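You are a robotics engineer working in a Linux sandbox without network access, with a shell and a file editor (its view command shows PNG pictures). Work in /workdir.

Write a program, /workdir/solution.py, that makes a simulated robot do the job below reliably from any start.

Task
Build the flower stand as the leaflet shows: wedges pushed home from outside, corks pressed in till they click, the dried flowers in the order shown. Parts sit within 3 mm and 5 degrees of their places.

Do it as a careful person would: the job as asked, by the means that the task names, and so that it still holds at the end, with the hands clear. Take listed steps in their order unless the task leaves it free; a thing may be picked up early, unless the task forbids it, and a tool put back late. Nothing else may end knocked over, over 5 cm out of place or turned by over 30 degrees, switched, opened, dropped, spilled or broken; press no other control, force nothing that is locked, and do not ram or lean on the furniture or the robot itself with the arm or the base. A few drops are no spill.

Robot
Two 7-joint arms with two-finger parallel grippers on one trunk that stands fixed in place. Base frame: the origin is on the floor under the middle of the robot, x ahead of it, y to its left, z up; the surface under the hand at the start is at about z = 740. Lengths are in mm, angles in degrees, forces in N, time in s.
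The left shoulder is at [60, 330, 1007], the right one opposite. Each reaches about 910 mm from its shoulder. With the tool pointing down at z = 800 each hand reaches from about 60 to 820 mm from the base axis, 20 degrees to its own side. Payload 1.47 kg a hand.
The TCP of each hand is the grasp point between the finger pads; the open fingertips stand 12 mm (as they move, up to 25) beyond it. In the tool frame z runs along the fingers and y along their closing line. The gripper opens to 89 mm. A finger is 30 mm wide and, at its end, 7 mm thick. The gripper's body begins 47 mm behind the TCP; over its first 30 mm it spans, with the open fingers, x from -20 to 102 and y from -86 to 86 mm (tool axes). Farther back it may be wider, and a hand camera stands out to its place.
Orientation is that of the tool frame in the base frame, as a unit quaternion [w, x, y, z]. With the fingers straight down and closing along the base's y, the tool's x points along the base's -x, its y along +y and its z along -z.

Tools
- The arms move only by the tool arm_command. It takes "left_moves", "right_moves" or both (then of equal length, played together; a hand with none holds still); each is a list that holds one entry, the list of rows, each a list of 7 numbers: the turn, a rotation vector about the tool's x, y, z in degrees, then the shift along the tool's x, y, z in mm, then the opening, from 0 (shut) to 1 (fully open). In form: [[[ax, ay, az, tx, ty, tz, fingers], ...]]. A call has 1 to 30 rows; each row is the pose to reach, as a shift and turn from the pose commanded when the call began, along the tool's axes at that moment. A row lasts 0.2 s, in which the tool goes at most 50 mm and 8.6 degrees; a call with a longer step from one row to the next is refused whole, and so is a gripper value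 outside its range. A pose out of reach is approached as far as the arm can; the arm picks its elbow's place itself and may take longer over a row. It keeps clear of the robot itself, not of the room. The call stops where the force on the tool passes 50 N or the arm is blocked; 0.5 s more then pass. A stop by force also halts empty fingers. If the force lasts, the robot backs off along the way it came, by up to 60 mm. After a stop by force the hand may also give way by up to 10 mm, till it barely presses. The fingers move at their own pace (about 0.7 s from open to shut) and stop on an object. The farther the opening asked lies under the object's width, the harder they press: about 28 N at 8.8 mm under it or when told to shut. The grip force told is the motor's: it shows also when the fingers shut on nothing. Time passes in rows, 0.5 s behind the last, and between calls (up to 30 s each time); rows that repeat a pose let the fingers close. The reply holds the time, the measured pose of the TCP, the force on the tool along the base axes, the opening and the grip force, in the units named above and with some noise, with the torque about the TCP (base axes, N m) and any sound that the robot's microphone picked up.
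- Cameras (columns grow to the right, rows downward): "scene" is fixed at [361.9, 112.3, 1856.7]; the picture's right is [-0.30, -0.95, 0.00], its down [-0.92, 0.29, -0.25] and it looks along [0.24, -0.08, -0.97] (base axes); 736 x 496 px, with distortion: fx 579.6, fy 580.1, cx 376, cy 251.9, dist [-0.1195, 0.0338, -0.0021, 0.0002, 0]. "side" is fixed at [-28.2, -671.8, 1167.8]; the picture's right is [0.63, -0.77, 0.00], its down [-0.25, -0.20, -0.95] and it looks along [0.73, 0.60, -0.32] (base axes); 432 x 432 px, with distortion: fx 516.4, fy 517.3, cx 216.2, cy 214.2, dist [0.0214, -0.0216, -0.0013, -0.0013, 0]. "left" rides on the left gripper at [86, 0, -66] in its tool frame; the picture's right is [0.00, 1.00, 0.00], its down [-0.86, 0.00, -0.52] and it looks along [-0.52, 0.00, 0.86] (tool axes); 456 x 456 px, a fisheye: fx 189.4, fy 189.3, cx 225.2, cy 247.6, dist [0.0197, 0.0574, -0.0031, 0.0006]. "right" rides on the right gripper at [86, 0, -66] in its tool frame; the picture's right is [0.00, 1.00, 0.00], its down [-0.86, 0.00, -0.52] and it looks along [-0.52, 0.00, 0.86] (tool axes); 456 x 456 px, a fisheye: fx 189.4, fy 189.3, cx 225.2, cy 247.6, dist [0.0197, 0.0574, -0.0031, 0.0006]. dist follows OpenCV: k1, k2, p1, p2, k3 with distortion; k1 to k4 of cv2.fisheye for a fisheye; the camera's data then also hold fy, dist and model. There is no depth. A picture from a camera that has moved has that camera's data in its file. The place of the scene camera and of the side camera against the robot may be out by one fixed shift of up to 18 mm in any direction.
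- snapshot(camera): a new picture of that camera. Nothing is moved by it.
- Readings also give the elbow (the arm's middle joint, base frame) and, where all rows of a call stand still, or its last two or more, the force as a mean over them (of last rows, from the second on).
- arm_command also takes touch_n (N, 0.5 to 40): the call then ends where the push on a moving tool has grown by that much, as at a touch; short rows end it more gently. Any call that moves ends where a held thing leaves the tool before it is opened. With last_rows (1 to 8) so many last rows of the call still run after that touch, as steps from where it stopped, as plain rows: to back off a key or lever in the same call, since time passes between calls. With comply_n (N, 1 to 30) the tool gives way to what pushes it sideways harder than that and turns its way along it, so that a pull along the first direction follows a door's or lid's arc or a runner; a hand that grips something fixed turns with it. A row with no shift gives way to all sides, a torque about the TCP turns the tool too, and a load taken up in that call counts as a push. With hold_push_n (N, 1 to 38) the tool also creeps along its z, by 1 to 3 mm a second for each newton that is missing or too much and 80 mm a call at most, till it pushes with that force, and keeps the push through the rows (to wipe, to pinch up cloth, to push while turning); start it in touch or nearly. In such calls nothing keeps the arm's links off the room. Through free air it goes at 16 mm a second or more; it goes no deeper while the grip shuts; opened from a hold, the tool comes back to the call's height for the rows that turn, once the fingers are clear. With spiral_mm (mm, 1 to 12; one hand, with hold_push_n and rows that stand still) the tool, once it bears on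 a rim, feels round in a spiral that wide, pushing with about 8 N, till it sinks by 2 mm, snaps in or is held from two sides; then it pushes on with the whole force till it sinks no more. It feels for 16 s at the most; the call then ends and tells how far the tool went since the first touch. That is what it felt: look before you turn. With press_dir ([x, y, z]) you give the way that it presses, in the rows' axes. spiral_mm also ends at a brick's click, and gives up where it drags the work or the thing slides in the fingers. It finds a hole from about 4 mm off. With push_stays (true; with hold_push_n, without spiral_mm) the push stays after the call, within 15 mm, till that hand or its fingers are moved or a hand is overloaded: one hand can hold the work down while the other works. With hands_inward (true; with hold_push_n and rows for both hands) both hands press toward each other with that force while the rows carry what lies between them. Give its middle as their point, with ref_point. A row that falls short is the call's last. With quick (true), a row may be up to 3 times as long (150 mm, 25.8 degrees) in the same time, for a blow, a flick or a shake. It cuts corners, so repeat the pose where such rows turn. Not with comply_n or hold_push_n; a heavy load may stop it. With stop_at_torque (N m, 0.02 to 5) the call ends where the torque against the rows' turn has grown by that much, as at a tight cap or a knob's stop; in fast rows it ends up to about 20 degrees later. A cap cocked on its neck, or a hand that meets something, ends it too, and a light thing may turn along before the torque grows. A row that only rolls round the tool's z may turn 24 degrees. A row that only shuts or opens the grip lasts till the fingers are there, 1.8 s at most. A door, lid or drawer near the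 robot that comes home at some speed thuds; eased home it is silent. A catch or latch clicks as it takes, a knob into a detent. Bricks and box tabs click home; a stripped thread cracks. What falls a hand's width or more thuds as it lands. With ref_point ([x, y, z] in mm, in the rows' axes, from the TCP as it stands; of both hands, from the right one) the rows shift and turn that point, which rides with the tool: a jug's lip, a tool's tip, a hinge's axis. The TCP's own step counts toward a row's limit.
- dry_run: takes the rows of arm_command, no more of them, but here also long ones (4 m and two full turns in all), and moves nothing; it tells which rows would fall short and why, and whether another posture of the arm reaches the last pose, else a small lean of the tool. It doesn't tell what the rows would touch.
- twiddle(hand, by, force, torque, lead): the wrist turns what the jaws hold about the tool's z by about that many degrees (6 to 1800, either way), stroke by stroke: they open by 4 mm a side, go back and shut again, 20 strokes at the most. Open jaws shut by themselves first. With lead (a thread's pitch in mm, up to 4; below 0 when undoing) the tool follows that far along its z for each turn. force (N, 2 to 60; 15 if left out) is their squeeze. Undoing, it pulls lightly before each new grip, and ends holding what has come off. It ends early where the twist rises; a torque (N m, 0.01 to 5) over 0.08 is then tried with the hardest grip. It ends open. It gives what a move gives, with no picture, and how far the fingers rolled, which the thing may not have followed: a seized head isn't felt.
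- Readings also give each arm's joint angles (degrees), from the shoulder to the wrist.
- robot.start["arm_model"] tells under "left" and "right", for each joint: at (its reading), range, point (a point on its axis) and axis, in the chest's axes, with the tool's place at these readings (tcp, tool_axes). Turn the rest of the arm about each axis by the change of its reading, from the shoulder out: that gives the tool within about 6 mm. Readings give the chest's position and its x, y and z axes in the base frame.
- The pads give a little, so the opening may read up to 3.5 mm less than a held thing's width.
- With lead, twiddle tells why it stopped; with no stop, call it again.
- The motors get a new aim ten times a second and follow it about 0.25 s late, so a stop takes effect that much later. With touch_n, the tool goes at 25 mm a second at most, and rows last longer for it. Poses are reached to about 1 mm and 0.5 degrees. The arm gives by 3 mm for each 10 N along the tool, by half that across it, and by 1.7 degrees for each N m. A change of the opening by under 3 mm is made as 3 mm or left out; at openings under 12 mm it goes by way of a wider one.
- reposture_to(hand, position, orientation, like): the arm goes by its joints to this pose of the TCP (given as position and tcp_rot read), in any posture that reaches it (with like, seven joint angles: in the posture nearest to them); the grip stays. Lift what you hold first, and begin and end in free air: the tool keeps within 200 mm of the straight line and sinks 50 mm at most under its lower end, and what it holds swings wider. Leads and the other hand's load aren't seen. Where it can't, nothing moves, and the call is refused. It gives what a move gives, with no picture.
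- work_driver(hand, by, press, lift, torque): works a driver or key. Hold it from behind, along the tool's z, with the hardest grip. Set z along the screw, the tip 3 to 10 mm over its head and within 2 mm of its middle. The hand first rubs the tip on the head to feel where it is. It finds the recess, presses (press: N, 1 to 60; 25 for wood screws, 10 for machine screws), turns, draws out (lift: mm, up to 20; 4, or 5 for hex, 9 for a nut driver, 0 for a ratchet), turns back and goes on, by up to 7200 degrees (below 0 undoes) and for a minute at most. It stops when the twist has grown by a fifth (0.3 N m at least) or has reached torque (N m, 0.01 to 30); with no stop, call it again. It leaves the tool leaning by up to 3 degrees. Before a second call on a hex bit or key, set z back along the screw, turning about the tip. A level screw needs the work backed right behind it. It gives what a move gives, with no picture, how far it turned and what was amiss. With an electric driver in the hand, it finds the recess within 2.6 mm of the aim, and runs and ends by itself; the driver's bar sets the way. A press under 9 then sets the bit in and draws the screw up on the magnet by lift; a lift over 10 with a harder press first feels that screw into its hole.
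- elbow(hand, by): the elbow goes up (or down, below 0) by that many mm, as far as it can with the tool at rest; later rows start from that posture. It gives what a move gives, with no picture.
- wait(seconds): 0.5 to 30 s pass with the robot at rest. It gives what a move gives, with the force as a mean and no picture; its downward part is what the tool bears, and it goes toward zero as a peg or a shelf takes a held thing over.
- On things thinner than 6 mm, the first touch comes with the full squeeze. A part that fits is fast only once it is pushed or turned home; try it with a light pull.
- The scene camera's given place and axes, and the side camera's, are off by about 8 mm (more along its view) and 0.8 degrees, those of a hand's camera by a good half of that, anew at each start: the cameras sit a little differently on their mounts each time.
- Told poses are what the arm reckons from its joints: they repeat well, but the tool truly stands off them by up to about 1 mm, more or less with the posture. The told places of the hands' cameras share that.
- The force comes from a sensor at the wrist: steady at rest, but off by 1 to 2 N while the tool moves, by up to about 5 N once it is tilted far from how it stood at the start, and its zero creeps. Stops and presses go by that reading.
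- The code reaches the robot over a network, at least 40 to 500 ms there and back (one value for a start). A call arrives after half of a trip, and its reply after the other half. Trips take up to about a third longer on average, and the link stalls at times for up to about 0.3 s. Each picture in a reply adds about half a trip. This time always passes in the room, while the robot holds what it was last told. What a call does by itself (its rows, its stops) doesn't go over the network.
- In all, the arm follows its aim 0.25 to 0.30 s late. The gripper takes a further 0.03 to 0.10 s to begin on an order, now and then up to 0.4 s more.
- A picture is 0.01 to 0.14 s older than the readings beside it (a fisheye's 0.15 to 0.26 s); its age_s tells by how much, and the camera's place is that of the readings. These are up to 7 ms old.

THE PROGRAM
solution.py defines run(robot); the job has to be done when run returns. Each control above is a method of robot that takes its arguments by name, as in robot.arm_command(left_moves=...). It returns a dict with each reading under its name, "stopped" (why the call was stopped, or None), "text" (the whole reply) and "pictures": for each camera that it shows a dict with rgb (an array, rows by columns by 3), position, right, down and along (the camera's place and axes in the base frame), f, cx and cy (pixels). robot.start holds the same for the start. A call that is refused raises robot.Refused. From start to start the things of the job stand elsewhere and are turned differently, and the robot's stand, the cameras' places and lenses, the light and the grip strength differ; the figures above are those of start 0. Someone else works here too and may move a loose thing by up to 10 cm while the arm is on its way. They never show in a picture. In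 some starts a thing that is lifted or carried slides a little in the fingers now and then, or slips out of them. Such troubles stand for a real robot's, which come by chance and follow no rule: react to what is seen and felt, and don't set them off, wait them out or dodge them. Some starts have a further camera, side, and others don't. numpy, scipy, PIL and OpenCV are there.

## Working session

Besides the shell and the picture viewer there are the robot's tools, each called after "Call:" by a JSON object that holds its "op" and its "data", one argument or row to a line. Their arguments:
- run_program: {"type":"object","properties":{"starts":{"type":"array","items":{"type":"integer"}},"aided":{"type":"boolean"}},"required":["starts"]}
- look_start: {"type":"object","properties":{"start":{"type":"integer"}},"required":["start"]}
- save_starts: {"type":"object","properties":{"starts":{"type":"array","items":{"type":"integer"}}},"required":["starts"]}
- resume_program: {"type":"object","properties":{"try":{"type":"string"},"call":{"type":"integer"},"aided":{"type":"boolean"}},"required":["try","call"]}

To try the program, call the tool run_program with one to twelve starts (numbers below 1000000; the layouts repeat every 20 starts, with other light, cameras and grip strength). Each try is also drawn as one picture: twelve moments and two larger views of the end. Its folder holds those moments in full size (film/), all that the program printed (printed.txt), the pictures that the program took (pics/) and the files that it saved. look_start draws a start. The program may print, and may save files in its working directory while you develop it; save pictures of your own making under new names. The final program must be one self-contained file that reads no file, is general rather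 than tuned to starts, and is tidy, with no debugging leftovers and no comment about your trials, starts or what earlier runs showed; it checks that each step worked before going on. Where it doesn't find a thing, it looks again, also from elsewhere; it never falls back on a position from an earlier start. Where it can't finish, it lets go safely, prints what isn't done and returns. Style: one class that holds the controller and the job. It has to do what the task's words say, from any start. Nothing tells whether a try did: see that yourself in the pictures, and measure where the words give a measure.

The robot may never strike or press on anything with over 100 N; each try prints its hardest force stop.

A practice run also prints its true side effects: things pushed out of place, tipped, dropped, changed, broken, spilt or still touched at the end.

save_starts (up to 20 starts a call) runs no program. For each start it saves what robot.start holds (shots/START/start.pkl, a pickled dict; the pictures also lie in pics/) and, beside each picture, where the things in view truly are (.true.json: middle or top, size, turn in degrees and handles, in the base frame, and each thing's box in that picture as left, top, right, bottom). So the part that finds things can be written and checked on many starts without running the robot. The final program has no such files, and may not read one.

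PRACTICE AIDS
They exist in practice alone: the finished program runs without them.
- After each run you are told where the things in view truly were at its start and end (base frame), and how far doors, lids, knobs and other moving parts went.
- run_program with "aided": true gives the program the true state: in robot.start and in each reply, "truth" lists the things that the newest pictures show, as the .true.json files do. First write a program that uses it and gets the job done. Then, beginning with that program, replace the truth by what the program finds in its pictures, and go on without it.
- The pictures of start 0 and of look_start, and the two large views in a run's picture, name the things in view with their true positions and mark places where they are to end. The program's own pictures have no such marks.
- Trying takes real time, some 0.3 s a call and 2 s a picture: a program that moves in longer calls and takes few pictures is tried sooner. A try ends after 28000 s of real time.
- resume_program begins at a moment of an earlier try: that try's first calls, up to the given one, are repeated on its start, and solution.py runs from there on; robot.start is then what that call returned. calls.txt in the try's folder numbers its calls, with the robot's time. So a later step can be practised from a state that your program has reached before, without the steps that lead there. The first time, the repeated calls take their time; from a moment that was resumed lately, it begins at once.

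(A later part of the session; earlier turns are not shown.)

```bash
cd /workdir; cat src/45_find.py src/50_world.py
```

```text
    # ------------------------------------------------------------ searching pictures for things

    def cover(self, view, things, afresh=True):
        """Marks in the view how far away known things are, and which colour they account for."""
        eye, rays = view.pose[:3, 3], (self.rays[view.hand] @ view.pose[:3, :3].T).reshape(-1, 3)
        if afresh:
            to_table = (TABLE - eye[2]) / np.minimum(rays[:, 2], -1e-3)
            view.range = np.where(rays.any(1), self.depth(eye, rays, [view.gripper], 2.0), 0)
            beyond = eye[0] + to_table * rays[:, 0] < TABLE_EDGE
            view.accounted = {colour: beyond & (colour in ('oak', 'walnut', 'slate', 'cream')) for colour in COLOURS}
        for thing in things:
            depth = self.depth(eye, rays, [thing], 2.0)
            view.range = np.minimum(view.range, depth + 4)
            view.accounted[thing.shape.colour] |= depth < np.inf

    def votes(self, view, colour, points):
        """Whether the view shows that colour at the points (1) or not (-1), and whether they are hidden from it."""
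        rows, columns = view.rgb.shape[:2]
        pixels = self.project(view, points) + 0.5
        column = np.clip(pixels[..., 0], 0, columns - 1).astype(np.int32)
        row = np.clip(pixels[..., 1], 0, rows - 1).astype(np.int32)
        coarse = (row >> 1) * self.rays[view.hand].shape[1] + (column >> 1)
        distance = norm(points - view.pose[:3, 3].astype(points.dtype))
        seen, sharpness = view.range[coarse] > distance, np.minimum(1, 300 / distance) ** 4
        vote = self.colour_map(view, colour)[row, column]
        return sharpness * np.where(seen & ~(view.accounted[colour][coarse] & (vote > 0)), vote, 0), sharpness * ~seen

    def silhouette(self, model, poses, views, step=1):
        """For each pose, how much more of the thing's area shows its colour than not, and how much of it counts."""
        poses, (gain, counted) = poses.astype(np.float32), np.zeros((2, len(poses)))
        points = carry_all(poses, model.faces.points[::step].astype(np.float32))
        normals = step * model.faces.normals[::step].astype(np.float32) @ poses[:, :3, :3].transpose(0, 2, 1)
        for view in views:
            areas = np.maximum(dot(normals, unit(view.pose[:3, 3].astype(np.float32) - points)), 0)
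            vote, hidden = self.votes(view, model.colour, points)
            gain += dot(areas, vote - 0.1 * hidden)
            counted += dot(areas, np.abs(vote))
        return gain, counted

    def coloured_points(self, colour, views, points):
        """Those of the points at which the views agree on that colour."""
        votes = np.array([self.votes(view, colour, points)[0] for view in views])
        return points[votes.sum(0) > 0.3 * np.abs(votes).sum(0) + min(0.55, 0.25 * len(views))]

    def best_views(self, views, point, count):
        """The nearest views that have the point in the picture."""
        views = [view for view in views if self.in_picture(view, self.project(view, point))]
        return sorted(views, key=lambda view: norm(view.pose[:3, 3] - point))[:count]

    def guess_poses(self, kind, rest, seeds, count):
        """Random poses in that way of resting which put some point of the thing on one of the seeds."""
        model, random = SHAPES[kind], self.random
        poses = motions(np.zeros((count, 3)), np.outer(random.uniform(0, 360, count), Z)) @ rest
        anchors = model.middle + 0.8 * (random.choice(model.faces.points, count) - model.middle)
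        poses[:, :3, 3] = random.choice(seeds, count) - dot(poses[:, :3, :3], anchors[:, None])
        lowest = poses[:, 2, 3] + carry(rest, model.corners)[:, 2].min()
        level = TABLE + model.levels[np.abs(lowest[:, None] - TABLE - model.levels).argmin(1)]
        poses[:, 2, 3] += np.where((lowest < level + 10) | (kind in FLAT_THINGS), level - lowest, 0)
        return poses

    def climb(self, kind, poses, views, sizes, tilting):
        """Improves each pose by random steps of falling size, for the thing's silhouette to match the views."""
        model, trials = SHAPES[kind], 20
        for size in sizes:
            steps = self.random.normal(size=(len(poses), trials, 6)) * self.random.random((len(poses), trials, 1))
            steps[:, 0] = steps[:, :trials // 2, 2:5] = 0
            steps = size * model.span * steps.reshape(-1, 6) * [1, 1, kind not in FLAT_THINGS, tilting, tilting, 1]
            tried = np.repeat(poses, trials, 0)
            middles = carry_all(tried, model.middle[None])[:, 0]
            tried[:, :3, 3] -= middles
            tried = motions(middles + steps[:, :3], steps[:, 3:] * 80 / model.span) @ tried
            tried[:, 2, 3] += np.maximum(0, TABLE - carry_all(tried, model.corners)[..., 2].min(1))
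            gains = self.silhouette(model, tried, views, 2 if size > 0.1 else 1)[0].reshape(-1, trials)
            poses = tried[np.arange(len(poses)) * trials + gains.argmax(1)]
        order = np.argsort(-gains.max(1))
        return poses[order], gains.max(1)[order]

    @staticmethod
    def distinct(model, poses, share=0.5):
        """The poses without those that are much like an earlier one."""
        kept = []
        for place in poses:
            corners = carry_all(place @ model.symmetries, model.corners)
            if all(norm(corners - carry(other, model.corners)).max(1).min() > share * model.span for other in kept):
                kept.append(place)
        return np.array(kept)

    @staticmethod
    def at_rest(kind, place, within):
        """The pose of rest on a level surface that is near this pose, if there is one."""
        model = SHAPES[kind]
        ups = (model.rests[:, None] @ model.symmetries)[..., 2, :3].reshape(-1, 3)
        if len(model.symmetries) > 2:
            ups = (model.rests @ turn(Z, 180 - heading(place[2])))[:, 2, :3]
        up = ups[np.argmax(ups @ place[2, :3])]
        if up @ place[2, :3] > np.cos(np.radians(6 + 150 / model.span)):
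            place = about(carry(place, model.middle), tip_onto(place[:3, :3] @ up, Z)) @ place
            gaps = TABLE + model.levels - carry(place, model.corners)[:, 2].min()
            if np.abs(gaps).min() < within:
                return moved(place, Z * gaps[np.abs(gaps).argmin()])
        return None

    def rate(self, thing, views, free, stages, others):
        """Fits a thing to the views, and notes how well its edges and its colour then agree with them."""
        thing.edges = self.agreement(self.fit([thing], views, [free], stages, others), [thing])
        gain, counted = self.silhouette(thing.shape, thing.pose[None], views)
        thing.fill = gain[0] / (counted[0] + 30)
        thing.score = thing.edges + 0.3 * thing.fill + 0.07 * thing.level - 0.15 * (thing.pose[2, 2] < -0.5)
        return thing

    def try_pose(self, kind, place, level, views, others):
        """Fits a thing to the views from this pose, level or free to tilt."""
        thing = Record(kind=kind, shape=SHAPES[kind], pose=place, level=level)
        shifts, turns = ((4, 4, 0.1), (0.03, 0.03, 6)) if level else (3, 6)
        stages = WIDE_STAGES if kind in LARGE_THINGS else STAGES
        return self.rate(thing, views, freedom([thing], pose(self.middle(thing)), shifts, turns), stages, others)

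    def best_fit(self, kind, seeds, views, others):
        """The pose in which a thing of that kind best accounts for the coloured points."""
        model, flat, poses = SHAPES[kind], kind in FLAT_THINGS, []
        for rest in model.rests:
            guesses = self.guess_poses(kind, rest, seeds, 300)
            poses += list(guesses[np.argsort(-self.silhouette(model, guesses, views, 3)[0])[:4]])
        poses, gains = self.climb(kind, np.array(poses), views, (0.35, 0.25, 0.2, 0.12), False)
        poses = self.distinct(model, poses[gains >= gains[0] - 0.5 * abs(gains[0])])[:6]
        if kind in LARGE_THINGS:
            poses, gains = self.climb(kind, poses[:2], views, (0.25, 0.2, 0.15, 0.1, 0.1, 0.07, 0.05), False)
            place = self.at_rest(kind, poses[0], 12)
            fits = [self.try_pose(kind, poses[0] if place is None else place, place is not None, views, others)]
            fits += [self.try_pose(kind, fits[0].pose @ other, fits[0].level, views, others)
                     for other in LOOK_ALIKES[kind.split()[-1]]]
            if flat or max(thing.edges for thing in fits) > self.sure:
                return max(fits, key=lambda thing: thing.score)
        poses = self.distinct(model, [*poses, *[poses[0] @ about(model.middle, turn(axis, 180)) for axis in (X, Y, Z)]])
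        poses, gains = self.climb(kind, poses, views, (0.2, 0.12, 0.08, 0.05), False)
        tilted, more = self.climb(kind, poses[:3], views, (0.25, 0.2, 0.15, 0.1, 0.07, 0.05), True)
        poses, gains, fits = np.r_[poses, tilted], np.r_[gains, more], []
        for place in self.distinct(model, poses[gains >= gains.max() - 0.25 * abs(gains.max())], 0.25)[:8]:
            fits.append(self.try_pose(kind, place, False, views, others))
            place = self.at_rest(kind, fits[-1].pose, 5)
            if place is not None:
                fits.append(self.try_pose(kind, place, True, views, others))
        return max(fits, key=lambda thing: thing.score)

    def search(self, kind, count, views, known, points):
        """Looks among the points for so many things of a kind that are none of the known things."""
        model, found, doubtful = SHAPES[kind], [], []
        seeds = self.coloured_points(model.colour, views, points)
        for _ in range(count + 4):
            if len(found) == count or len(seeds) < 2:
                break
            crowd = cKDTree(seeds).query_ball_point(seeds, model.span, return_length=True)
            middle = seeds[np.argmax(crowd * np.interp(seeds[:, 0], (780, 860), (1, 0.1)))]
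            near = norm(seeds - middle) < 1.2 * model.span
            chosen = self.best_views(views, middle.astype(float), 10 if kind in FLAT_THINGS else 6)
            thing = self.best_fit(kind, seeds[near], chosen, [*known, *found])
            self.log('search', kind, len(seeds), near.sum(), carry(thing.pose, model.middle).round(1), 'fill %.2f edges %.2f' % (thing.fill, thing.edges), thing.level)  #DBG
            if thing.fill > 0.3 and thing.edges > self.sure:
                found.append(thing)
                for view in views:
                    self.cover(view, [thing], afresh=False)
                seeds = self.coloured_points(model.colour, views, seeds)
            else:
                doubtful += [thing] * bool(thing.fill > 0 and thing.edges + 0.1 * thing.fill > 0.8 * self.sure)
                seeds = seeds[~near]
        for thing in sorted(doubtful, key=lambda each: -each.score):
            if len(found) < count and all(norm(self.middle(thing) - self.middle(other)) > model.span for other in found):
                found.append(thing)
                for view in views:
                    self.cover(view, [thing], afresh=False)
        return found

    @staticmethod
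    def middle(thing):
        return carry(thing.pose, thing.shape.middle)

    # ------------------------------------------------------------ keeping track of where things are

    def known(self, *left_out):
        return [thing for thing in self.things if thing.pose is not None and not among(thing, left_out)]

    def of_kind(self, kind):
        return [thing for thing in self.things if thing.kind == kind]

    def stand(self):
        """The plinth and all that has been put on it."""
        return [self.plinth, *[thing for thing in self.things if thing.seat is not None]]

    def search_points(self, kind, around, reach):
        """A grid of the points within reach of a place that a thing of that kind might fill."""
        model = SHAPES[kind]
        heights = {round(level + z - carry(rest, model.corners)[:, 2].min()) for rest in model.rests
                   for level in model.levels[:2] for z in [carry(rest, model.middle)[2]]}
        if kind in ('post', 'tube'):
            heights |= {25, 80}
        if reach < 400 and kind not in FLAT_THINGS:
            heights |= {30, 45, 60, 80, 100, 120, 135}
        step = np.clip(model.span / 6, 4, 12)
        points = np.stack(np.meshgrid(np.arange(TABLE_EDGE, 890, step), np.arange(-700, 600, step),
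                                      TABLE + np.array(sorted(heights))), -1).reshape(-1, 3)
        return points[norm(points[:, :2] - around[:2]) < reach].astype(np.float32)

    def find_lost(self, views, around, reach, kinds=KIT):
        """Searches the views, within reach of a place, for the things whose whereabouts are unknown."""
        for view in views:
            self.cover(view, self.known())
        for kind in dict.fromkeys(kinds):
            lost = [thing for thing in self.of_kind(kind) if thing.pose is None]
            found = self.as_laid_out(kind, views) if lost and kind in LAID_OUT else []
            if lost and not found:
                found = self.search(kind, len(lost), views, self.known(), self.search_points(kind, around, reach))
            for thing, match in zip(lost, found):
                thing.pose, thing.level = match.pose, match.level

    def as_laid_out(self, kind, views):
        """The thing in its place on the tray, if the views show it there."""
        holder, places = LAID_OUT[kind]
        holder, fits = self.of_kind(holder)[0], []
        for place in places * (holder.pose is not None):
            thing = Record(kind=kind, shape=SHAPES[kind], pose=holder.pose @ place, level=kind not in FLOWERS)
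            if thing.level:
                free, stages = freedom([thing], thing.pose, (1, 0.6, 0.1), (0.1, 0.05, 0.5)), STAGES[2:]
            else:
                free, stages = freedom([thing], thing.pose @ shift(z=25), 0.3, (2, 2, 0.1)), STAGES
            fits.append(self.rate(thing, self.best_views(views, self.middle(thing), 5), free, stages, self.known()))
            self.log('laid out', kind, 'fill %.2f edges %.2f' % (thing.fill, thing.edges))  #DBG
        found = sorted([thing for thing in fits if thing.edges > 0.22 and (thing.fill > 0.2 or kind == 'sign')],
                       key=lambda thing: -thing.score)[:1]
        for view in views:
            self.cover(view, found, afresh=False)
        return found

    def calibrate(self, views):
        """Finds the large things and, by them, how the cameras truly sit on the hands."""
        for hand in HANDS:
            self.balance_white(hand, [view for view in views if view.hand == hand])
        for self.sure, kinds, stages in ((0.0, LARGE_THINGS[:2], [(reach, True) for reach in (12, 10, 8, 6, 4, 3)]),
                                         (0.4, LARGE_THINGS, [(reach, False) for reach in (5, 4, 3, 2, 2, 1.5)])):
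            for thing in self.things:
                thing.pose = None
            self.find_lost(views, np.zeros(3), np.inf, kinds)
            mounts = [freedom([view for view in views if view.hand == hand], None, 6, 0.7) for hand in HANDS]
            shakes = [freedom([view], None, 0.3, 0.08) for view in views]
            places = [freedom([thing], thing.pose, (8, 8, 0.05), (0.02, 0.02, 3)) for thing in self.known()]
            self.fit(self.known(), views, mounts + shakes + places, stages)
            for hand, mount in zip(HANDS, mounts):
                self.mounts[hand] = self.mounts[hand] @ mount.motion
```

```bash
cd /workdir; cat src/52_track.py src/55_plan.py
```

```text
    def lose(self, thing):
        thing.last, thing.pose, thing.seat, thing.clear = self.middle(thing), None, None, False

    def look(self, hand):
        picture = self.robot.snapshot(camera=hand)['pictures'][hand]
        return self.take_view(hand, picture)

    def look_from(self, hand, tool):
        self.travel(hand, tool)
        return self.look(hand)

    def survey(self):
        """Looks over the whole table with both hands for all that is lost, each time from other places."""
        if self.surveys == 5:
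            raise LookupError(', '.join(thing.kind for thing in self.things if thing.pose is None) + ' not found')
        self.surveys += 1
        views = [self.take_view(hand, picture) for hand, picture in self.state.get('pictures', {}).items()
                 if hand in HANDS]
        for hand, side in zip(HANDS, (1, -1)):
            self.openings[hand] = WIDEST
            for offset in SURVEY_ROUND * (1, side, 1) + (self.surveys > 1) * self.random.uniform(-50, 50, (5, 3)) * (1, 1, 0):
                tool = tool_pose(SURVEYED[hand] + offset, heading(-offset), 6) @ shift(-86, 0, 66)
                if self.postures(hand, [tool])[1][0] < np.inf:
                    views.append(self.look_from(hand, tool))
        self.keep('survey', views)  #DBG
        if self.plinth.pose is None and not self.stand()[1:]:
            self.calibrate(views)
        self.recheck(views)
        self.find_lost(views, np.zeros(3), np.inf)
        self.note_seats()
        self.report('survey', self.things)  #DBG

    def recheck(self, views):
        """Loses those things that the views show not to be where they were."""
        for thing in self.obstacles():
            if not among(thing, self.stand()) and self.fill(thing, views) < -0.2:
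                self.log('gone', thing.kind, self.fill(thing, views))  #DBG
                self.lose(thing)

    def inspect(self, place):
        """Looks closely at a place, from three sides, for the things that are lost."""
        place = np.minimum(place, (np.inf, np.inf, max(TABLE, self.relief(self.obstacles())[-1].ravel()[cells(place)]) + 30))
        hand, tools = self.vantages(HANDS, place, 3)
        views = [self.look_from(hand, tool) for tool in tools]
        self.keep('inspect', views, place=place)  #DBG
        self.recheck(views)
        lost = [thing for thing in self.things if thing.pose is None]
        self.find_lost(views, place, 140, [thing.kind for thing in lost if thing.last is not None])
        for thing in lost:
            thing.clear = thing.pose is not None and norm(self.middle(thing) - place) < 60
            if thing.pose is not None or thing.last is not None and norm((thing.last - place)[:2]) < 60:
                thing.last = None
        self.note_seats()
        self.report('inspect', lost)  #DBG

    def confirm(self, thing, view):
        """Fits a thing anew just before it is taken, and makes sure that it still is where it was."""
        before, others = thing.pose, self.known(thing)
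        if thing.level:
            free = freedom([thing], pose(self.middle(thing)), (2.5, 2.5, 0.3), (0.03, 0.03, 3))
        elif thing.kind in FLOWERS:
            free = freedom([thing], thing.pose @ shift(z=25), 0.7, (1, 1, 0.1))
        else:
            free = freedom([thing], pose(self.middle(thing)), 1, 1)
        self.keep('confirm', [view], thing=thing)  #DBG
        samples = self.fit([thing], [view], [free], STAGES if thing.shape.colour != 'slate' else FINE_STAGES, others)
        thing.edges, thing.fill = self.agreement(samples, [thing]), self.fill(thing, [view])
        self.log('confirm', thing.kind, 'edges %.2f fill %.2f moved %.1f' % (thing.edges, thing.fill, apart(before, thing.pose)))  #DBG
        self.report('confirm', [thing])  #DBG
        if thing.edges < 0.18 or thing.fill < -0.1 or norm(carry(before, thing.shape.middle) - self.middle(thing)) > 4:
            self.lose(thing)
            self.recheck([view])
            raise RuntimeError(f'the {thing.kind} is not where it was')

    # ------------------------------------------------------------ keeping track of the stand

    def nominal(self, kind, seat, short=0.0):
        """The pose of a part in its seat, or so far short of it, by the plinth alone."""
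        return self.plinth.pose @ STEPS[kind].seats[seat] @ pose(short * unit(STEPS[kind].entry))

    def holder(self, kind, seat):
        """The part of the stand that takes a part in this seat."""
        return min([thing for thing in self.stand() if thing.kind == STEPS[kind].into] or [self.plinth],
                   key=lambda thing: apart(thing.pose, self.nominal(kind, seat)))

    def seat_pose(self, kind, seat, short=0.0):
        """The pose of a part in its seat, or so far short of it, by the part that takes it."""
        holder = self.holder(kind, seat)
        off = pose() if holder is self.plinth else holder.pose @ inverse(self.nominal(holder.kind, holder.seat))
        return off @ self.nominal(kind, seat, short)

    def free_seats(self, kind):
        return [seat for seat in range(len(STEPS[kind].seats)) if all(thing.seat != seat for thing in self.of_kind(kind))]

    def note_seats(self):
        """Counts those things to the stand that were found in a seat."""
        for thing in self.obstacles():
            if thing.kind in STEPS and thing.seat is None and self.plinth.pose is not None:
                for seat in self.free_seats(thing.kind):
                    off = inverse(self.nominal(thing.kind, seat)) @ thing.pose
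                    slack = 9 if thing.kind == 'wedge' or thing.kind in FLOWERS else 2.5
                    if norm(carry(off, thing.shape.middle) - thing.shape.middle) < slack and off[2, 2] > 0.99:
                        thing.seat, thing.pose = seat, self.nominal(thing.kind, seat)

    def fit_stand(self, place, views, stages, taken=None):
        """Fits the stand to the views from this pose of the plinth, and with it the load if it is taken so."""
        parts, before = self.stand(), [thing.pose for thing in self.things]
        self.plinth.pose = pose((*place[:2, 3], TABLE)) @ turn(Z, heading(place[:, 0]))
        for thing in parts[1:]:
            thing.pose = self.nominal(thing.kind, thing.seat, 7 * (thing.kind == 'wedge' and not thing.home))
        freedoms = [freedom(parts, self.plinth.pose, (4, 4, 0.5), (0.15, 0.15, 3))]
        freedoms += [freedom([thing], thing.pose, *STEPS[thing.kind].slack) for thing in parts[1:]]
        freedoms += [freedom([view], None, 0.7, 0.15) for view in views[1:]]
        if taken is not None:
            thing, tool = self.load.thing, self.tool(self.load.hand)
            thing.pose, parts = tool @ inverse(taken), parts + [thing]
            freedoms.append(freedom([thing], tool @ shift(z=15), (0.6, 0.4, 0.6), (0.3, 0.5, 0.3)))
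        samples = self.fit(parts, views, freedoms, stages, self.known(*parts))
        result = Record(score=self.agreement(samples, parts), parts=parts, poses=[thing.pose for thing in parts],
                        edges=[self.agreement(samples, [thing]) for thing in parts], taken=taken,
                        seen=[sum(edges.trust.sum() for edges in samples if edges.thing is thing) for thing in parts])
        for thing, old in zip(self.things, before):
            thing.pose = old
        return result

    def search_stand(self, views):
        """The pose of the plinth, some way from where it was, in which the whole stand best matches the views."""
        parts, poses = self.stand()[:7], self.plinth.pose[None]
        for view in views:
            self.cover(view, [])
        for size, count in ((70, 1500), (25, 100), (10, 50), (4, 50)):
            steps = size * self.random.normal(size=(count * len(poses), 3))
            poses = np.repeat(poses, count, 0) @ motions(steps * (1, 1, 0), steps * (0, 0, 0.4))
            gains = sum(self.silhouette(thing.shape, poses @ inverse(self.plinth.pose) @ thing.pose, views, 2)[0]
                        for thing in parts)
            poses = poses[np.argsort(-gains)[:6]]
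        return poses[0]

    def slid_grasp(self, views):
        """How the load sits in the hand if it is free to have slid and swung between the fingers."""
        thing, tool = Record(**vars(self.load.thing)), self.tool(self.load.hand)
        free = freedom([thing], tool @ shift(z=15), (4, 0.4, 4), (0.4, 8, 0.4))
        self.fit([thing], views, [free], WIDE_STAGES, self.obstacles())
        return inverse(thing.pose) @ tool

    def sight(self, views, *guesses):
        """Finds the stand, and what a hand holds, precisely; the first view's camera counts as true."""
        self.keep('sight', views, guesses=guesses)  #DBG
        start, taken = self.plinth.pose, self.load.taken if self.load else None
        fits = [self.fit_stand(place, views, FINE_STAGES, taken) for place in (start, *guesses)]
        for searching in (False, True):
            best = max(fits, key=lambda fit: fit.score)
            if not searching or best.score < 0.4:
                place = self.fit_stand(self.search_stand(views) if searching else start, views, WIDE_STAGES).poses[0]
                fits.append(self.fit_stand(place, views, FINE_STAGES, taken))
                fits[-1].score -= 0.01
        best = max(fits, key=lambda fit: fit.score)
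        if self.load and (len(views) > 1 or self.load.thing.kind not in FLOWERS):
            slid = self.fit_stand(best.poses[0], views, FINE_STAGES, self.slid_grasp(views))
            self.log('slid', '%.2f %.2f' % (best.edges[-1], slid.edges[-1]), (slid.poses[-1] - best.poses[-1])[:3, 3].round(1), turn_between(best.poses[-1], slid.poses[-1]).round(1))  #DBG
            best = slid if slid.edges[-1] > best.edges[-1] + 0.12 else best
        self.log('sight', ' '.join('%.2f' % fit.score for fit in fits), 'SLID' * (best.taken is not taken), 'moved %.1f' % apart(start, best.poses[0]), ' '.join('%s %.2f/%d' % (thing.kind[:4], e, n) for thing, e, n in zip(best.parts, best.edges, best.seen)))  #DBG
        if best.score < 0.25:
            raise RuntimeError('the stand is not to be made out')
        for thing, place, edges, seen in zip(best.parts, best.poses, best.edges, best.seen):
            thing.pose, thing.edges, thing.seen = place, edges, seen
        if self.load:
            self.load.grasp.pose, self.load.taken = inverse(best.poses[-1]) @ self.tool(self.load.hand), best.taken
        self.report('sight', [best.parts[0], best.parts[-1]])  #DBG

    def check_seated(self, things, views):
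        """Makes sure that these parts are to be seen in their seats."""
        self.sight(views)
        self.log('check', ' '.join('%s %.2f/%.2f' % (thing.kind[:4], thing.edges, self.fill(thing, views)) for thing in things))  #DBG
        missing = [thing for thing in things if self.fill(thing, views) < -0.1 and thing.edges < 0.3
                   or len(things) == 1 and thing.kind == 'post' and thing.edges < 0.18 and thing.seen > 25]
        for thing in missing:
            self.lose(thing)
        if missing:
            raise RuntimeError(f'the {missing[0].kind} is not in its seat')

    # ------------------------------------------------------------ planning

    def shoulder(self, hand):
        return self.arms[hand].points[0]

    def reach_costs(self, hand, tools, heights, *ways):
        """The strain of each tool pose and of the poses on the ways from it; infinite where the arm can't do them."""
        costs = np.full(len(tools), np.inf)
        near = np.flatnonzero(norm(tools[:, :3, 3] - 170 * tools[:, :3, 2] - self.shoulder(hand)) < 735)
        if len(near):
            joints, strain = self.postures(hand, tools[near])
            strain += 0.004 * np.abs(joints - self.joints(hand)).sum(1)
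            costs[near] = np.where(self.arm_room(heights, hand, joints) > 8, strain, np.inf)
            for way in ways:
                fine = costs[near] < np.inf
                near, joints = near[fine], joints[fine]
                if len(near):
                    costs[near] += 0.3 * self.postures(hand, way[near], joints)[1]
        return costs

    def hold_costs(self, places, options, maps, away, seated=False):
        """What it costs to hold a thing, by place, hand, grasp and symmetry; places holds the symmetries of each.

        The hand has to come and go both along its own axis and by the shift away, which is in the thing's frame at
        a seat and else in the base frame.
        """
        shorts = [pose(unit(away) * (grasp.short or 0) * seated) for grasp in options]
        tools = places[:, None] @ np.array([short @ grasp.pose for short, grasp in zip(shorts, options)])[:, None]
        lifted = tools.copy()
        lifted[..., :3, 3] += places[:, None, :, :3, :3] @ away if seated else away
        lean, roll = np.degrees(np.arccos(np.clip(-tools[..., 2, 2], -1, 1))), np.degrees(np.abs(tools[..., 2, 1]))
        room = np.full(lean.shape, np.inf)
        for k, grasp in enumerate(options):
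            cloud = gripper_cloud(grasp.opening, grasp.width, STAND_OFF)
            left = (lean[:, k] < 93) & (roll[:, k] < 25) & (grasp.short is not None or not seated)
            for heights, cost in zip(maps, (13, 8, 3, 1, 0)):
                for poses in (tools, lifted)[:1 + away[:2].any()]:
                    if left.any():
                        left[left] = self.headroom(heights, poses[:, k][left], cloud) > 0.8
                room[:, k][left] = cost * (0.4 if seated else 1) + grasp.cost / 2
        costs, clear = np.full((2, *room.shape), np.inf), room < np.inf
        tools, lifted = tools[clear], lifted[clear]
        for cost, hand in zip(costs, HANDS):
            cost[clear] = self.reach_costs(hand, tools, maps[-1], lifted, tools @ shift(z=-STAND_OFF))
        noise = self.random.exponential(0.01 + min(self.setbacks, 3), (2, 1, len(options), 1))
        return np.moveaxis(costs + room + (lean / 70) ** 2 + (roll / 7) ** 2 + noise, 0, 1)

    def best_hold(self, places, options, maps):
        """The hand, the grasp and the one of the places that suit best."""
        costs = self.hold_costs(places[None], options, maps, 30 * Z)[0]
        if costs.min() == np.inf:
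            raise RuntimeError('no hand gets at it')
        hand, grasp, place = np.unravel_index(costs.argmin(), costs.shape)
        return HANDS[hand], options[grasp], place

    def free_table(self, things, lowest=TABLE):
        """A flat map of how far each point is from these things, the leaflet, and ground under the lowest height."""
        heights = self.relief(things)[0]
        free = ((lowest <= heights) & (heights <= TABLE)).astype(np.uint8)
        return cv2.distanceTransform(free, cv2.DIST_L2, 5).ravel()

    def parking_places(self, thing, count):
        """Random poses in which the thing may be put down on the bare table, many of them at its front edge."""
        model, random, ways = thing.shape, self.random, STEPS[thing.kind].parked
        if thing.pose[2, 2] < 0.9 and not self.load:
            ways = [*ways, pose(axes=thing.pose[:3, :3])]
        spots = random.uniform((430, -450, 0), (780, 450, 0), (30 * count, 3))
        if thing.kind == 'wedge':
            spots[::2, 0] = random.uniform(432, 445, 15 * count)
        places = motions(spots, np.outer(random.uniform(0, 360, len(spots)), Z))
        places = places @ random.choice(ways, len(spots)) @ pose(-model.middle)
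        corners = carry_all(places, model.corners)
        places[:, 2, 3] += TABLE + 8 * (thing.kind in FLOWERS) - corners[..., 2].min(1)
        return places[self.free_table(self.known(thing))[cells(corners)].min(1) > 20][:count]

    @staticmethod
    def variants(thing):
        """The poses in which the thing looks as it does now; the first of a round thing has its y level."""
        spin = heading(thing.pose[2]) if len(thing.shape.symmetries) > 2 else 0
        return thing.pose @ turn(Z, spin) @ thing.shape.symmetries

    def plan(self, thing, parks=0, more=()):
        """The first move on the cheapest way of a thing to a seat, over so many places on the table if that helps.

        It tells the hand and the grasp, which may be one of those more, the thing's pose as it is to be taken, and
        where it goes: to a seat, turned by a symmetry, if its turn has come, or else to a place on the table.
        """
        model, maps, seats = thing.shape, self.relief(self.known(thing)), self.free_seats(thing.kind)
        usual, poses = len(GRASPS[thing.kind]), self.variants(thing)
        options = GRASPS[thing.kind] + ([self.load.grasp] if self.load else list(more))
        if self.load:
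            source = np.full((2, len(options), 1), np.inf)
            source[HANDS.index(self.load.hand), -1] = 0
        else:
            source = self.hold_costs(poses[None], options, maps, 60 * Z)[0]
        goals = np.array([self.seat_pose(thing.kind, seat) @ model.symmetries for seat in seats])
        seating = self.hold_costs(goals, options, maps, STEPS[thing.kind].entry, True)
        due = thing.kind == self.open_step()[0] and not self.giving_up
        totals = [np.where(due, seating + source.min(2)[..., None], np.inf)]
        if parks and source.min() < np.inf:
            places = self.parking_places(thing, parks)[:, None] @ model.symmetries[::1 + len(poses) // 12]
            parking = self.hold_costs(places, options, maps, 40 * Z)
            own = parking[:, :, :usual].min(3).reshape(len(places), -1)
            onward = DETOUR + (own + seating[:, :, :usual].min((0, 3)).ravel()).min(1)
            onward = np.minimum(onward, DETOUR + (own + (own + onward[:, None]).min(0)).min(1))
            onward = onward if due and not more else np.minimum(onward, 60)
            totals.append(parking + source.min(2)[..., None] + onward[:, None, None, None])
        total = min(totals, key=np.min)
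        place, hand, grasp, symmetry = np.unravel_index(total.argmin(), total.shape)
        move = Record(cost=total.min(), thing=thing, hand=HANDS[hand], grasp=options[grasp], seat=None,
                      pose=poses[source[hand, grasp].argmin()])
        if total is totals[0]:
            move.seat, move.symmetry = seats[place], model.symmetries[symmetry]
        else:
            move.place = places[place, symmetry]
        return move

    def loose_grasps(self, thing):
        """Random grasps from above that get some hold of the thing as it lies: enough to take it to a freer place."""
        random, count = self.random, 9000 // min(len(thing.shape.symmetries), 8)
        points = carry(thing.pose, random.permutation(thing.shape.cloud)[:600])
        lines = [heading(axis) for other in (thing, *self.of_kind('parts tray')) if other.pose is not None
                 for axis in other.pose[:3, :3].T if abs(axis[2]) < 0.6]
        yaws = random.choice(lines, count) + 7.5 * random.integers(48, size=count) * (random.random(count) < 0.8)
        leans = random.choice((0, 0, 6, 12, 20, 30, 45), count) * random.choice((-1, 1), count)
        tips = (motions(random.choice(points, count), np.outer(yaws + 90 * random.integers(4, size=count), Z))
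                @ motions(random.uniform((-14, 0, -10), (14, 0, -2), (count, 3)), np.outer(180 - leans, Y)))
        tips[:, 2, 3] = np.maximum(tips[:, 2, 3], max(TABLE, points[:, 2].min()) + 1.3 + 16 * np.abs(tips[:, 2, 0]))
        found = []
        for tip in tips:
            local = (points - tip[:3, 3]) @ tip[:3, :3]
            between = local[(np.abs(local[:, 0]) < 16) & (local[:, 2] < 0.5)]
            if len(between) < 10 or local[:, 2].min() < -42:
                continue
            ends = between[:, 1].min(), between[:, 1].max()
            patches = [between[(np.abs(between[:, 1] - end) < 0.6) & (between[:, 2] < -2.5)] for end in ends]
            if all(map(len, patches)):
                a, b = (patch.mean(0) for patch in patches)
                width, askew = 2 * round((ends[1] - ends[0]) / 2), norm((a - b) * (1, 0, 1)) / norm(a - b)
                lever = norm(carry(tip, (a + b) / 2) - self.middle(thing))
                if 4 < width < 70 and askew < 0.5:
                    grip = inverse(self.variants(thing)[0]) @ tip @ shift(0, sum(ends) / 2, -fingertip(width))
                    found.append(Record(pose=grip, width=width, least=2, opening=width + 8, short=None,
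                                        cost=8 * askew + (lever / 25) ** 2 - 14 / max(a[2], b[2])))
        return found

    def way_out(self, thing, *waiting):
        """A move that takes the thing out of a tight spot, or one that first takes away what is in the way of that."""
        near = [(norm((self.middle(other) - self.middle(thing))[:2]), other)
                for other in self.known(thing, *waiting, *self.stand()) if other.kind in STEPS]
        near = [other for distance, other in sorted(near, key=lambda pair: pair[0]) if distance < 220]
        options, costs = GRASPS[thing.kind] + ([] if thing.kind in FLOWERS else self.loose_grasps(thing)), []
        for count in range(len(near) + 1):
            maps = self.relief(self.known(thing, *near[:count]))
            costs.append(self.hold_costs(self.variants(thing)[None], options, maps, 60 * Z).min((0, 1, 3)))
            if costs[-1].min() < 9:
                break
        count = np.argmin(np.min(costs, 1) + 4 * np.sqrt(np.arange(len(costs))))
        self.log('way out', thing.kind, len(options), np.min(costs, 1).round(1), [other.kind for other in near[:count]])  #DBG
        if count:
            return self.way_out(near[count - 1], thing, *waiting)
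        return self.plan(thing, 150, [options[k] for k in np.argsort(costs[0])[:12]])

    def vantages(self, hands, point, count, leans=(0, 25), backs=(55, 80, 115, 160, 210), beside=None):
        """A hand and poses of its tool from which it sees the point closely and from different sides."""
        rows = np.array([(yaw, lean, back) for yaw in range(0, 360, 20) for lean in leans for back in backs])
        tools = np.array([tool_pose(point, yaw, lean) @ shift(-20, 0, -back) for yaw, lean, back in rows])
        rays = carry_all(tools, np.array([[86, 0, -66]]))[:, 0] - point
        heights, cloud = self.relief(self.obstacles())[-1], gripper_cloud(WIDEST, WIDEST)
        clear = self.headroom(np.maximum(heights, self.safe_height() - 20), tools, cloud) > 20
        hidden = self.depth(point, unit(rays), [*self.obstacles(), *(beside or [])], 2.0) < norm(rays)
        choices = []
        for hand in hands:
            costs = rows[:, 2] / 25 + 6 * hidden + self.reach_costs(hand, tools, heights) + self.random.random(len(rows))
            joints = self.postures(hand, tools)[0]
            costs[~clear | bool(beside) & (self.nearness(hand, joints) < ARMS_APART + 30)] = np.inf
            chosen, total = [], 0
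            for _ in range(count):
                chosen, total = chosen + [costs.argmin()], total + costs.min()
                costs = costs + 25 * np.maximum(0, unit(rays) @ unit(rays[chosen[-1]]) - 0.6)
            chosen.sort(key=lambda k: joints[k, 6] * -np.sign(self.joints(hand)[6]))
            choices.append((total, hand, tools[chosen]))
        total, hand, tools = min(choices, key=lambda choice: choice[0])
        if total == np.inf:
            raise RuntimeError('no camera gets a view')
        return hand, tools

    def site_costs(self, sites, free):
        """How unhandy it is to build with the plinth at each of the poses."""
        parts, rails = (min(HANDS, key=lambda hand: norm(self.shoulder(hand) - self.middle(self.of_kind(kind)[0])))
                        if self.of_kind(kind)[0].pose is not None else side
                        for kind, side in (('parts tray', 'right'), ('dark rail', 'left')))
        row = carry_all(sites, np.array([(x, ROW_Y, 0) for x in (-135, 0, 135)]))
        reaches = np.c_[norm((row - self.shoulder(parts))[..., :2]) - 640, norm((row[:, 1] - self.shoulder(rails))[:, :2]) - 650]
        facing = dot(sites[:, :2, 1], unit((row[:, 1] - self.shoulder(parts) * (1, 0.5, 0))[:, :2]))
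        tall = self.free_table([thing for thing in self.known(*self.stand()) if thing.kind in FLOWERS], 0)
        return ((np.maximum(reaches, 0) / 30) ** 2).sum(1) + 8 * (1 - facing) \
            + (np.maximum(0, 130 - tall[cells(row)].min(1)) / 30) ** 2 \
            + np.maximum(0, 30 - free[cells(carry_all(sites, self.plinth.shape.corners))].min(1)) / 12

    def plan_drag(self, post):
        """A hand, its grasp of the post and the plinth's way to a handier place; None if there is none."""
        shares, start = np.linspace(0, 1, 19)[:, None], self.plinth.pose
        free, outline = self.free_table(self.known(*self.stand())), surface([block(244, 100, 0, 0)], 12)
        outline = outline[(np.abs(outline[:, :2]) > (121, 49)).any(1)].astype(np.float32)
        begin = np.array([*start[:2, 3], heading(start[:, 0])])
        ends = self.random.uniform((465, -220, begin[2] - 215), (700, 220, begin[2] + 215), (20000, 3))
        costs = self.site_costs(self.planar(ends), free) + np.abs(ends - begin) @ (0.002, 0.002, 0.003)
        fits = free[cells(carry_all(self.planar(ends), outline))].min(1) > 10
        useful = np.flatnonzero(fits & (costs < self.site_costs(start[None], free)[0] - 1))
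        chosen = np.repeat(useful[np.argsort(costs[useful])][:1500], 4)
        middles = (begin + ends[chosen]) / 2 + self.random.normal(size=(len(chosen), 3)) * (70, 70, 40) * (np.arange(len(chosen)) % 4)[:, None] / 2
        ways = (1 - shares) ** 2 * begin + 2 * shares * (1 - shares) * middles[:, None] + shares ** 2 * ends[chosen, None]
        ways = self.planar(ways.reshape(-1, 3)).reshape(-1, len(shares), 4, 4)
        room = np.array([free[cells(carry_all(way, outline))].min(1) for way in ways.astype(np.float32)]).reshape(-1, len(shares))
        ways = ways[(room >= np.minimum(8, room[:, :1] - 0.5 + 40 * shares.T)).all(1)]
        heights = self.relief(self.known(*self.stand()))[-1]
        grips = STEPS['post'].seats[post.seat] @ np.array([grasp.pose for grasp in DRAGS])
        for way in ways[np.unique(np.geomspace(1, max(1, len(ways)), 25).astype(int)) - 1] if len(ways) else []:
            tools, choices = way[::3] @ grips[:, None], []
            for hand in HANDS:
                joints, strain = self.postures(hand, tools.reshape(-1, 4, 4))
                leaps = np.abs(np.diff(joints.reshape(len(DRAGS), -1, 7), axis=1)).max((1, 2))
                strain = np.where(leaps < 80, strain.reshape(len(DRAGS), -1).max(1), np.inf)
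                choices += [(cost, hand, grasp) for cost, grasp, poses in zip(strain, DRAGS, tools) if cost < 10
                            and self.headroom(heights, poses, gripper_cloud(grasp.opening, grasp.width, STAND_OFF)).min() > 5]
            if choices:
                return *min(choices, key=lambda choice: choice[0])[1:], way
        return None

    @staticmethod
    def planar(rows):
        """Poses on the table from rows of x, y and yaw."""
        return motions(np.c_[rows[:, :2], np.full(len(rows), TABLE)], np.outer(rows[:, 2], Z))
```

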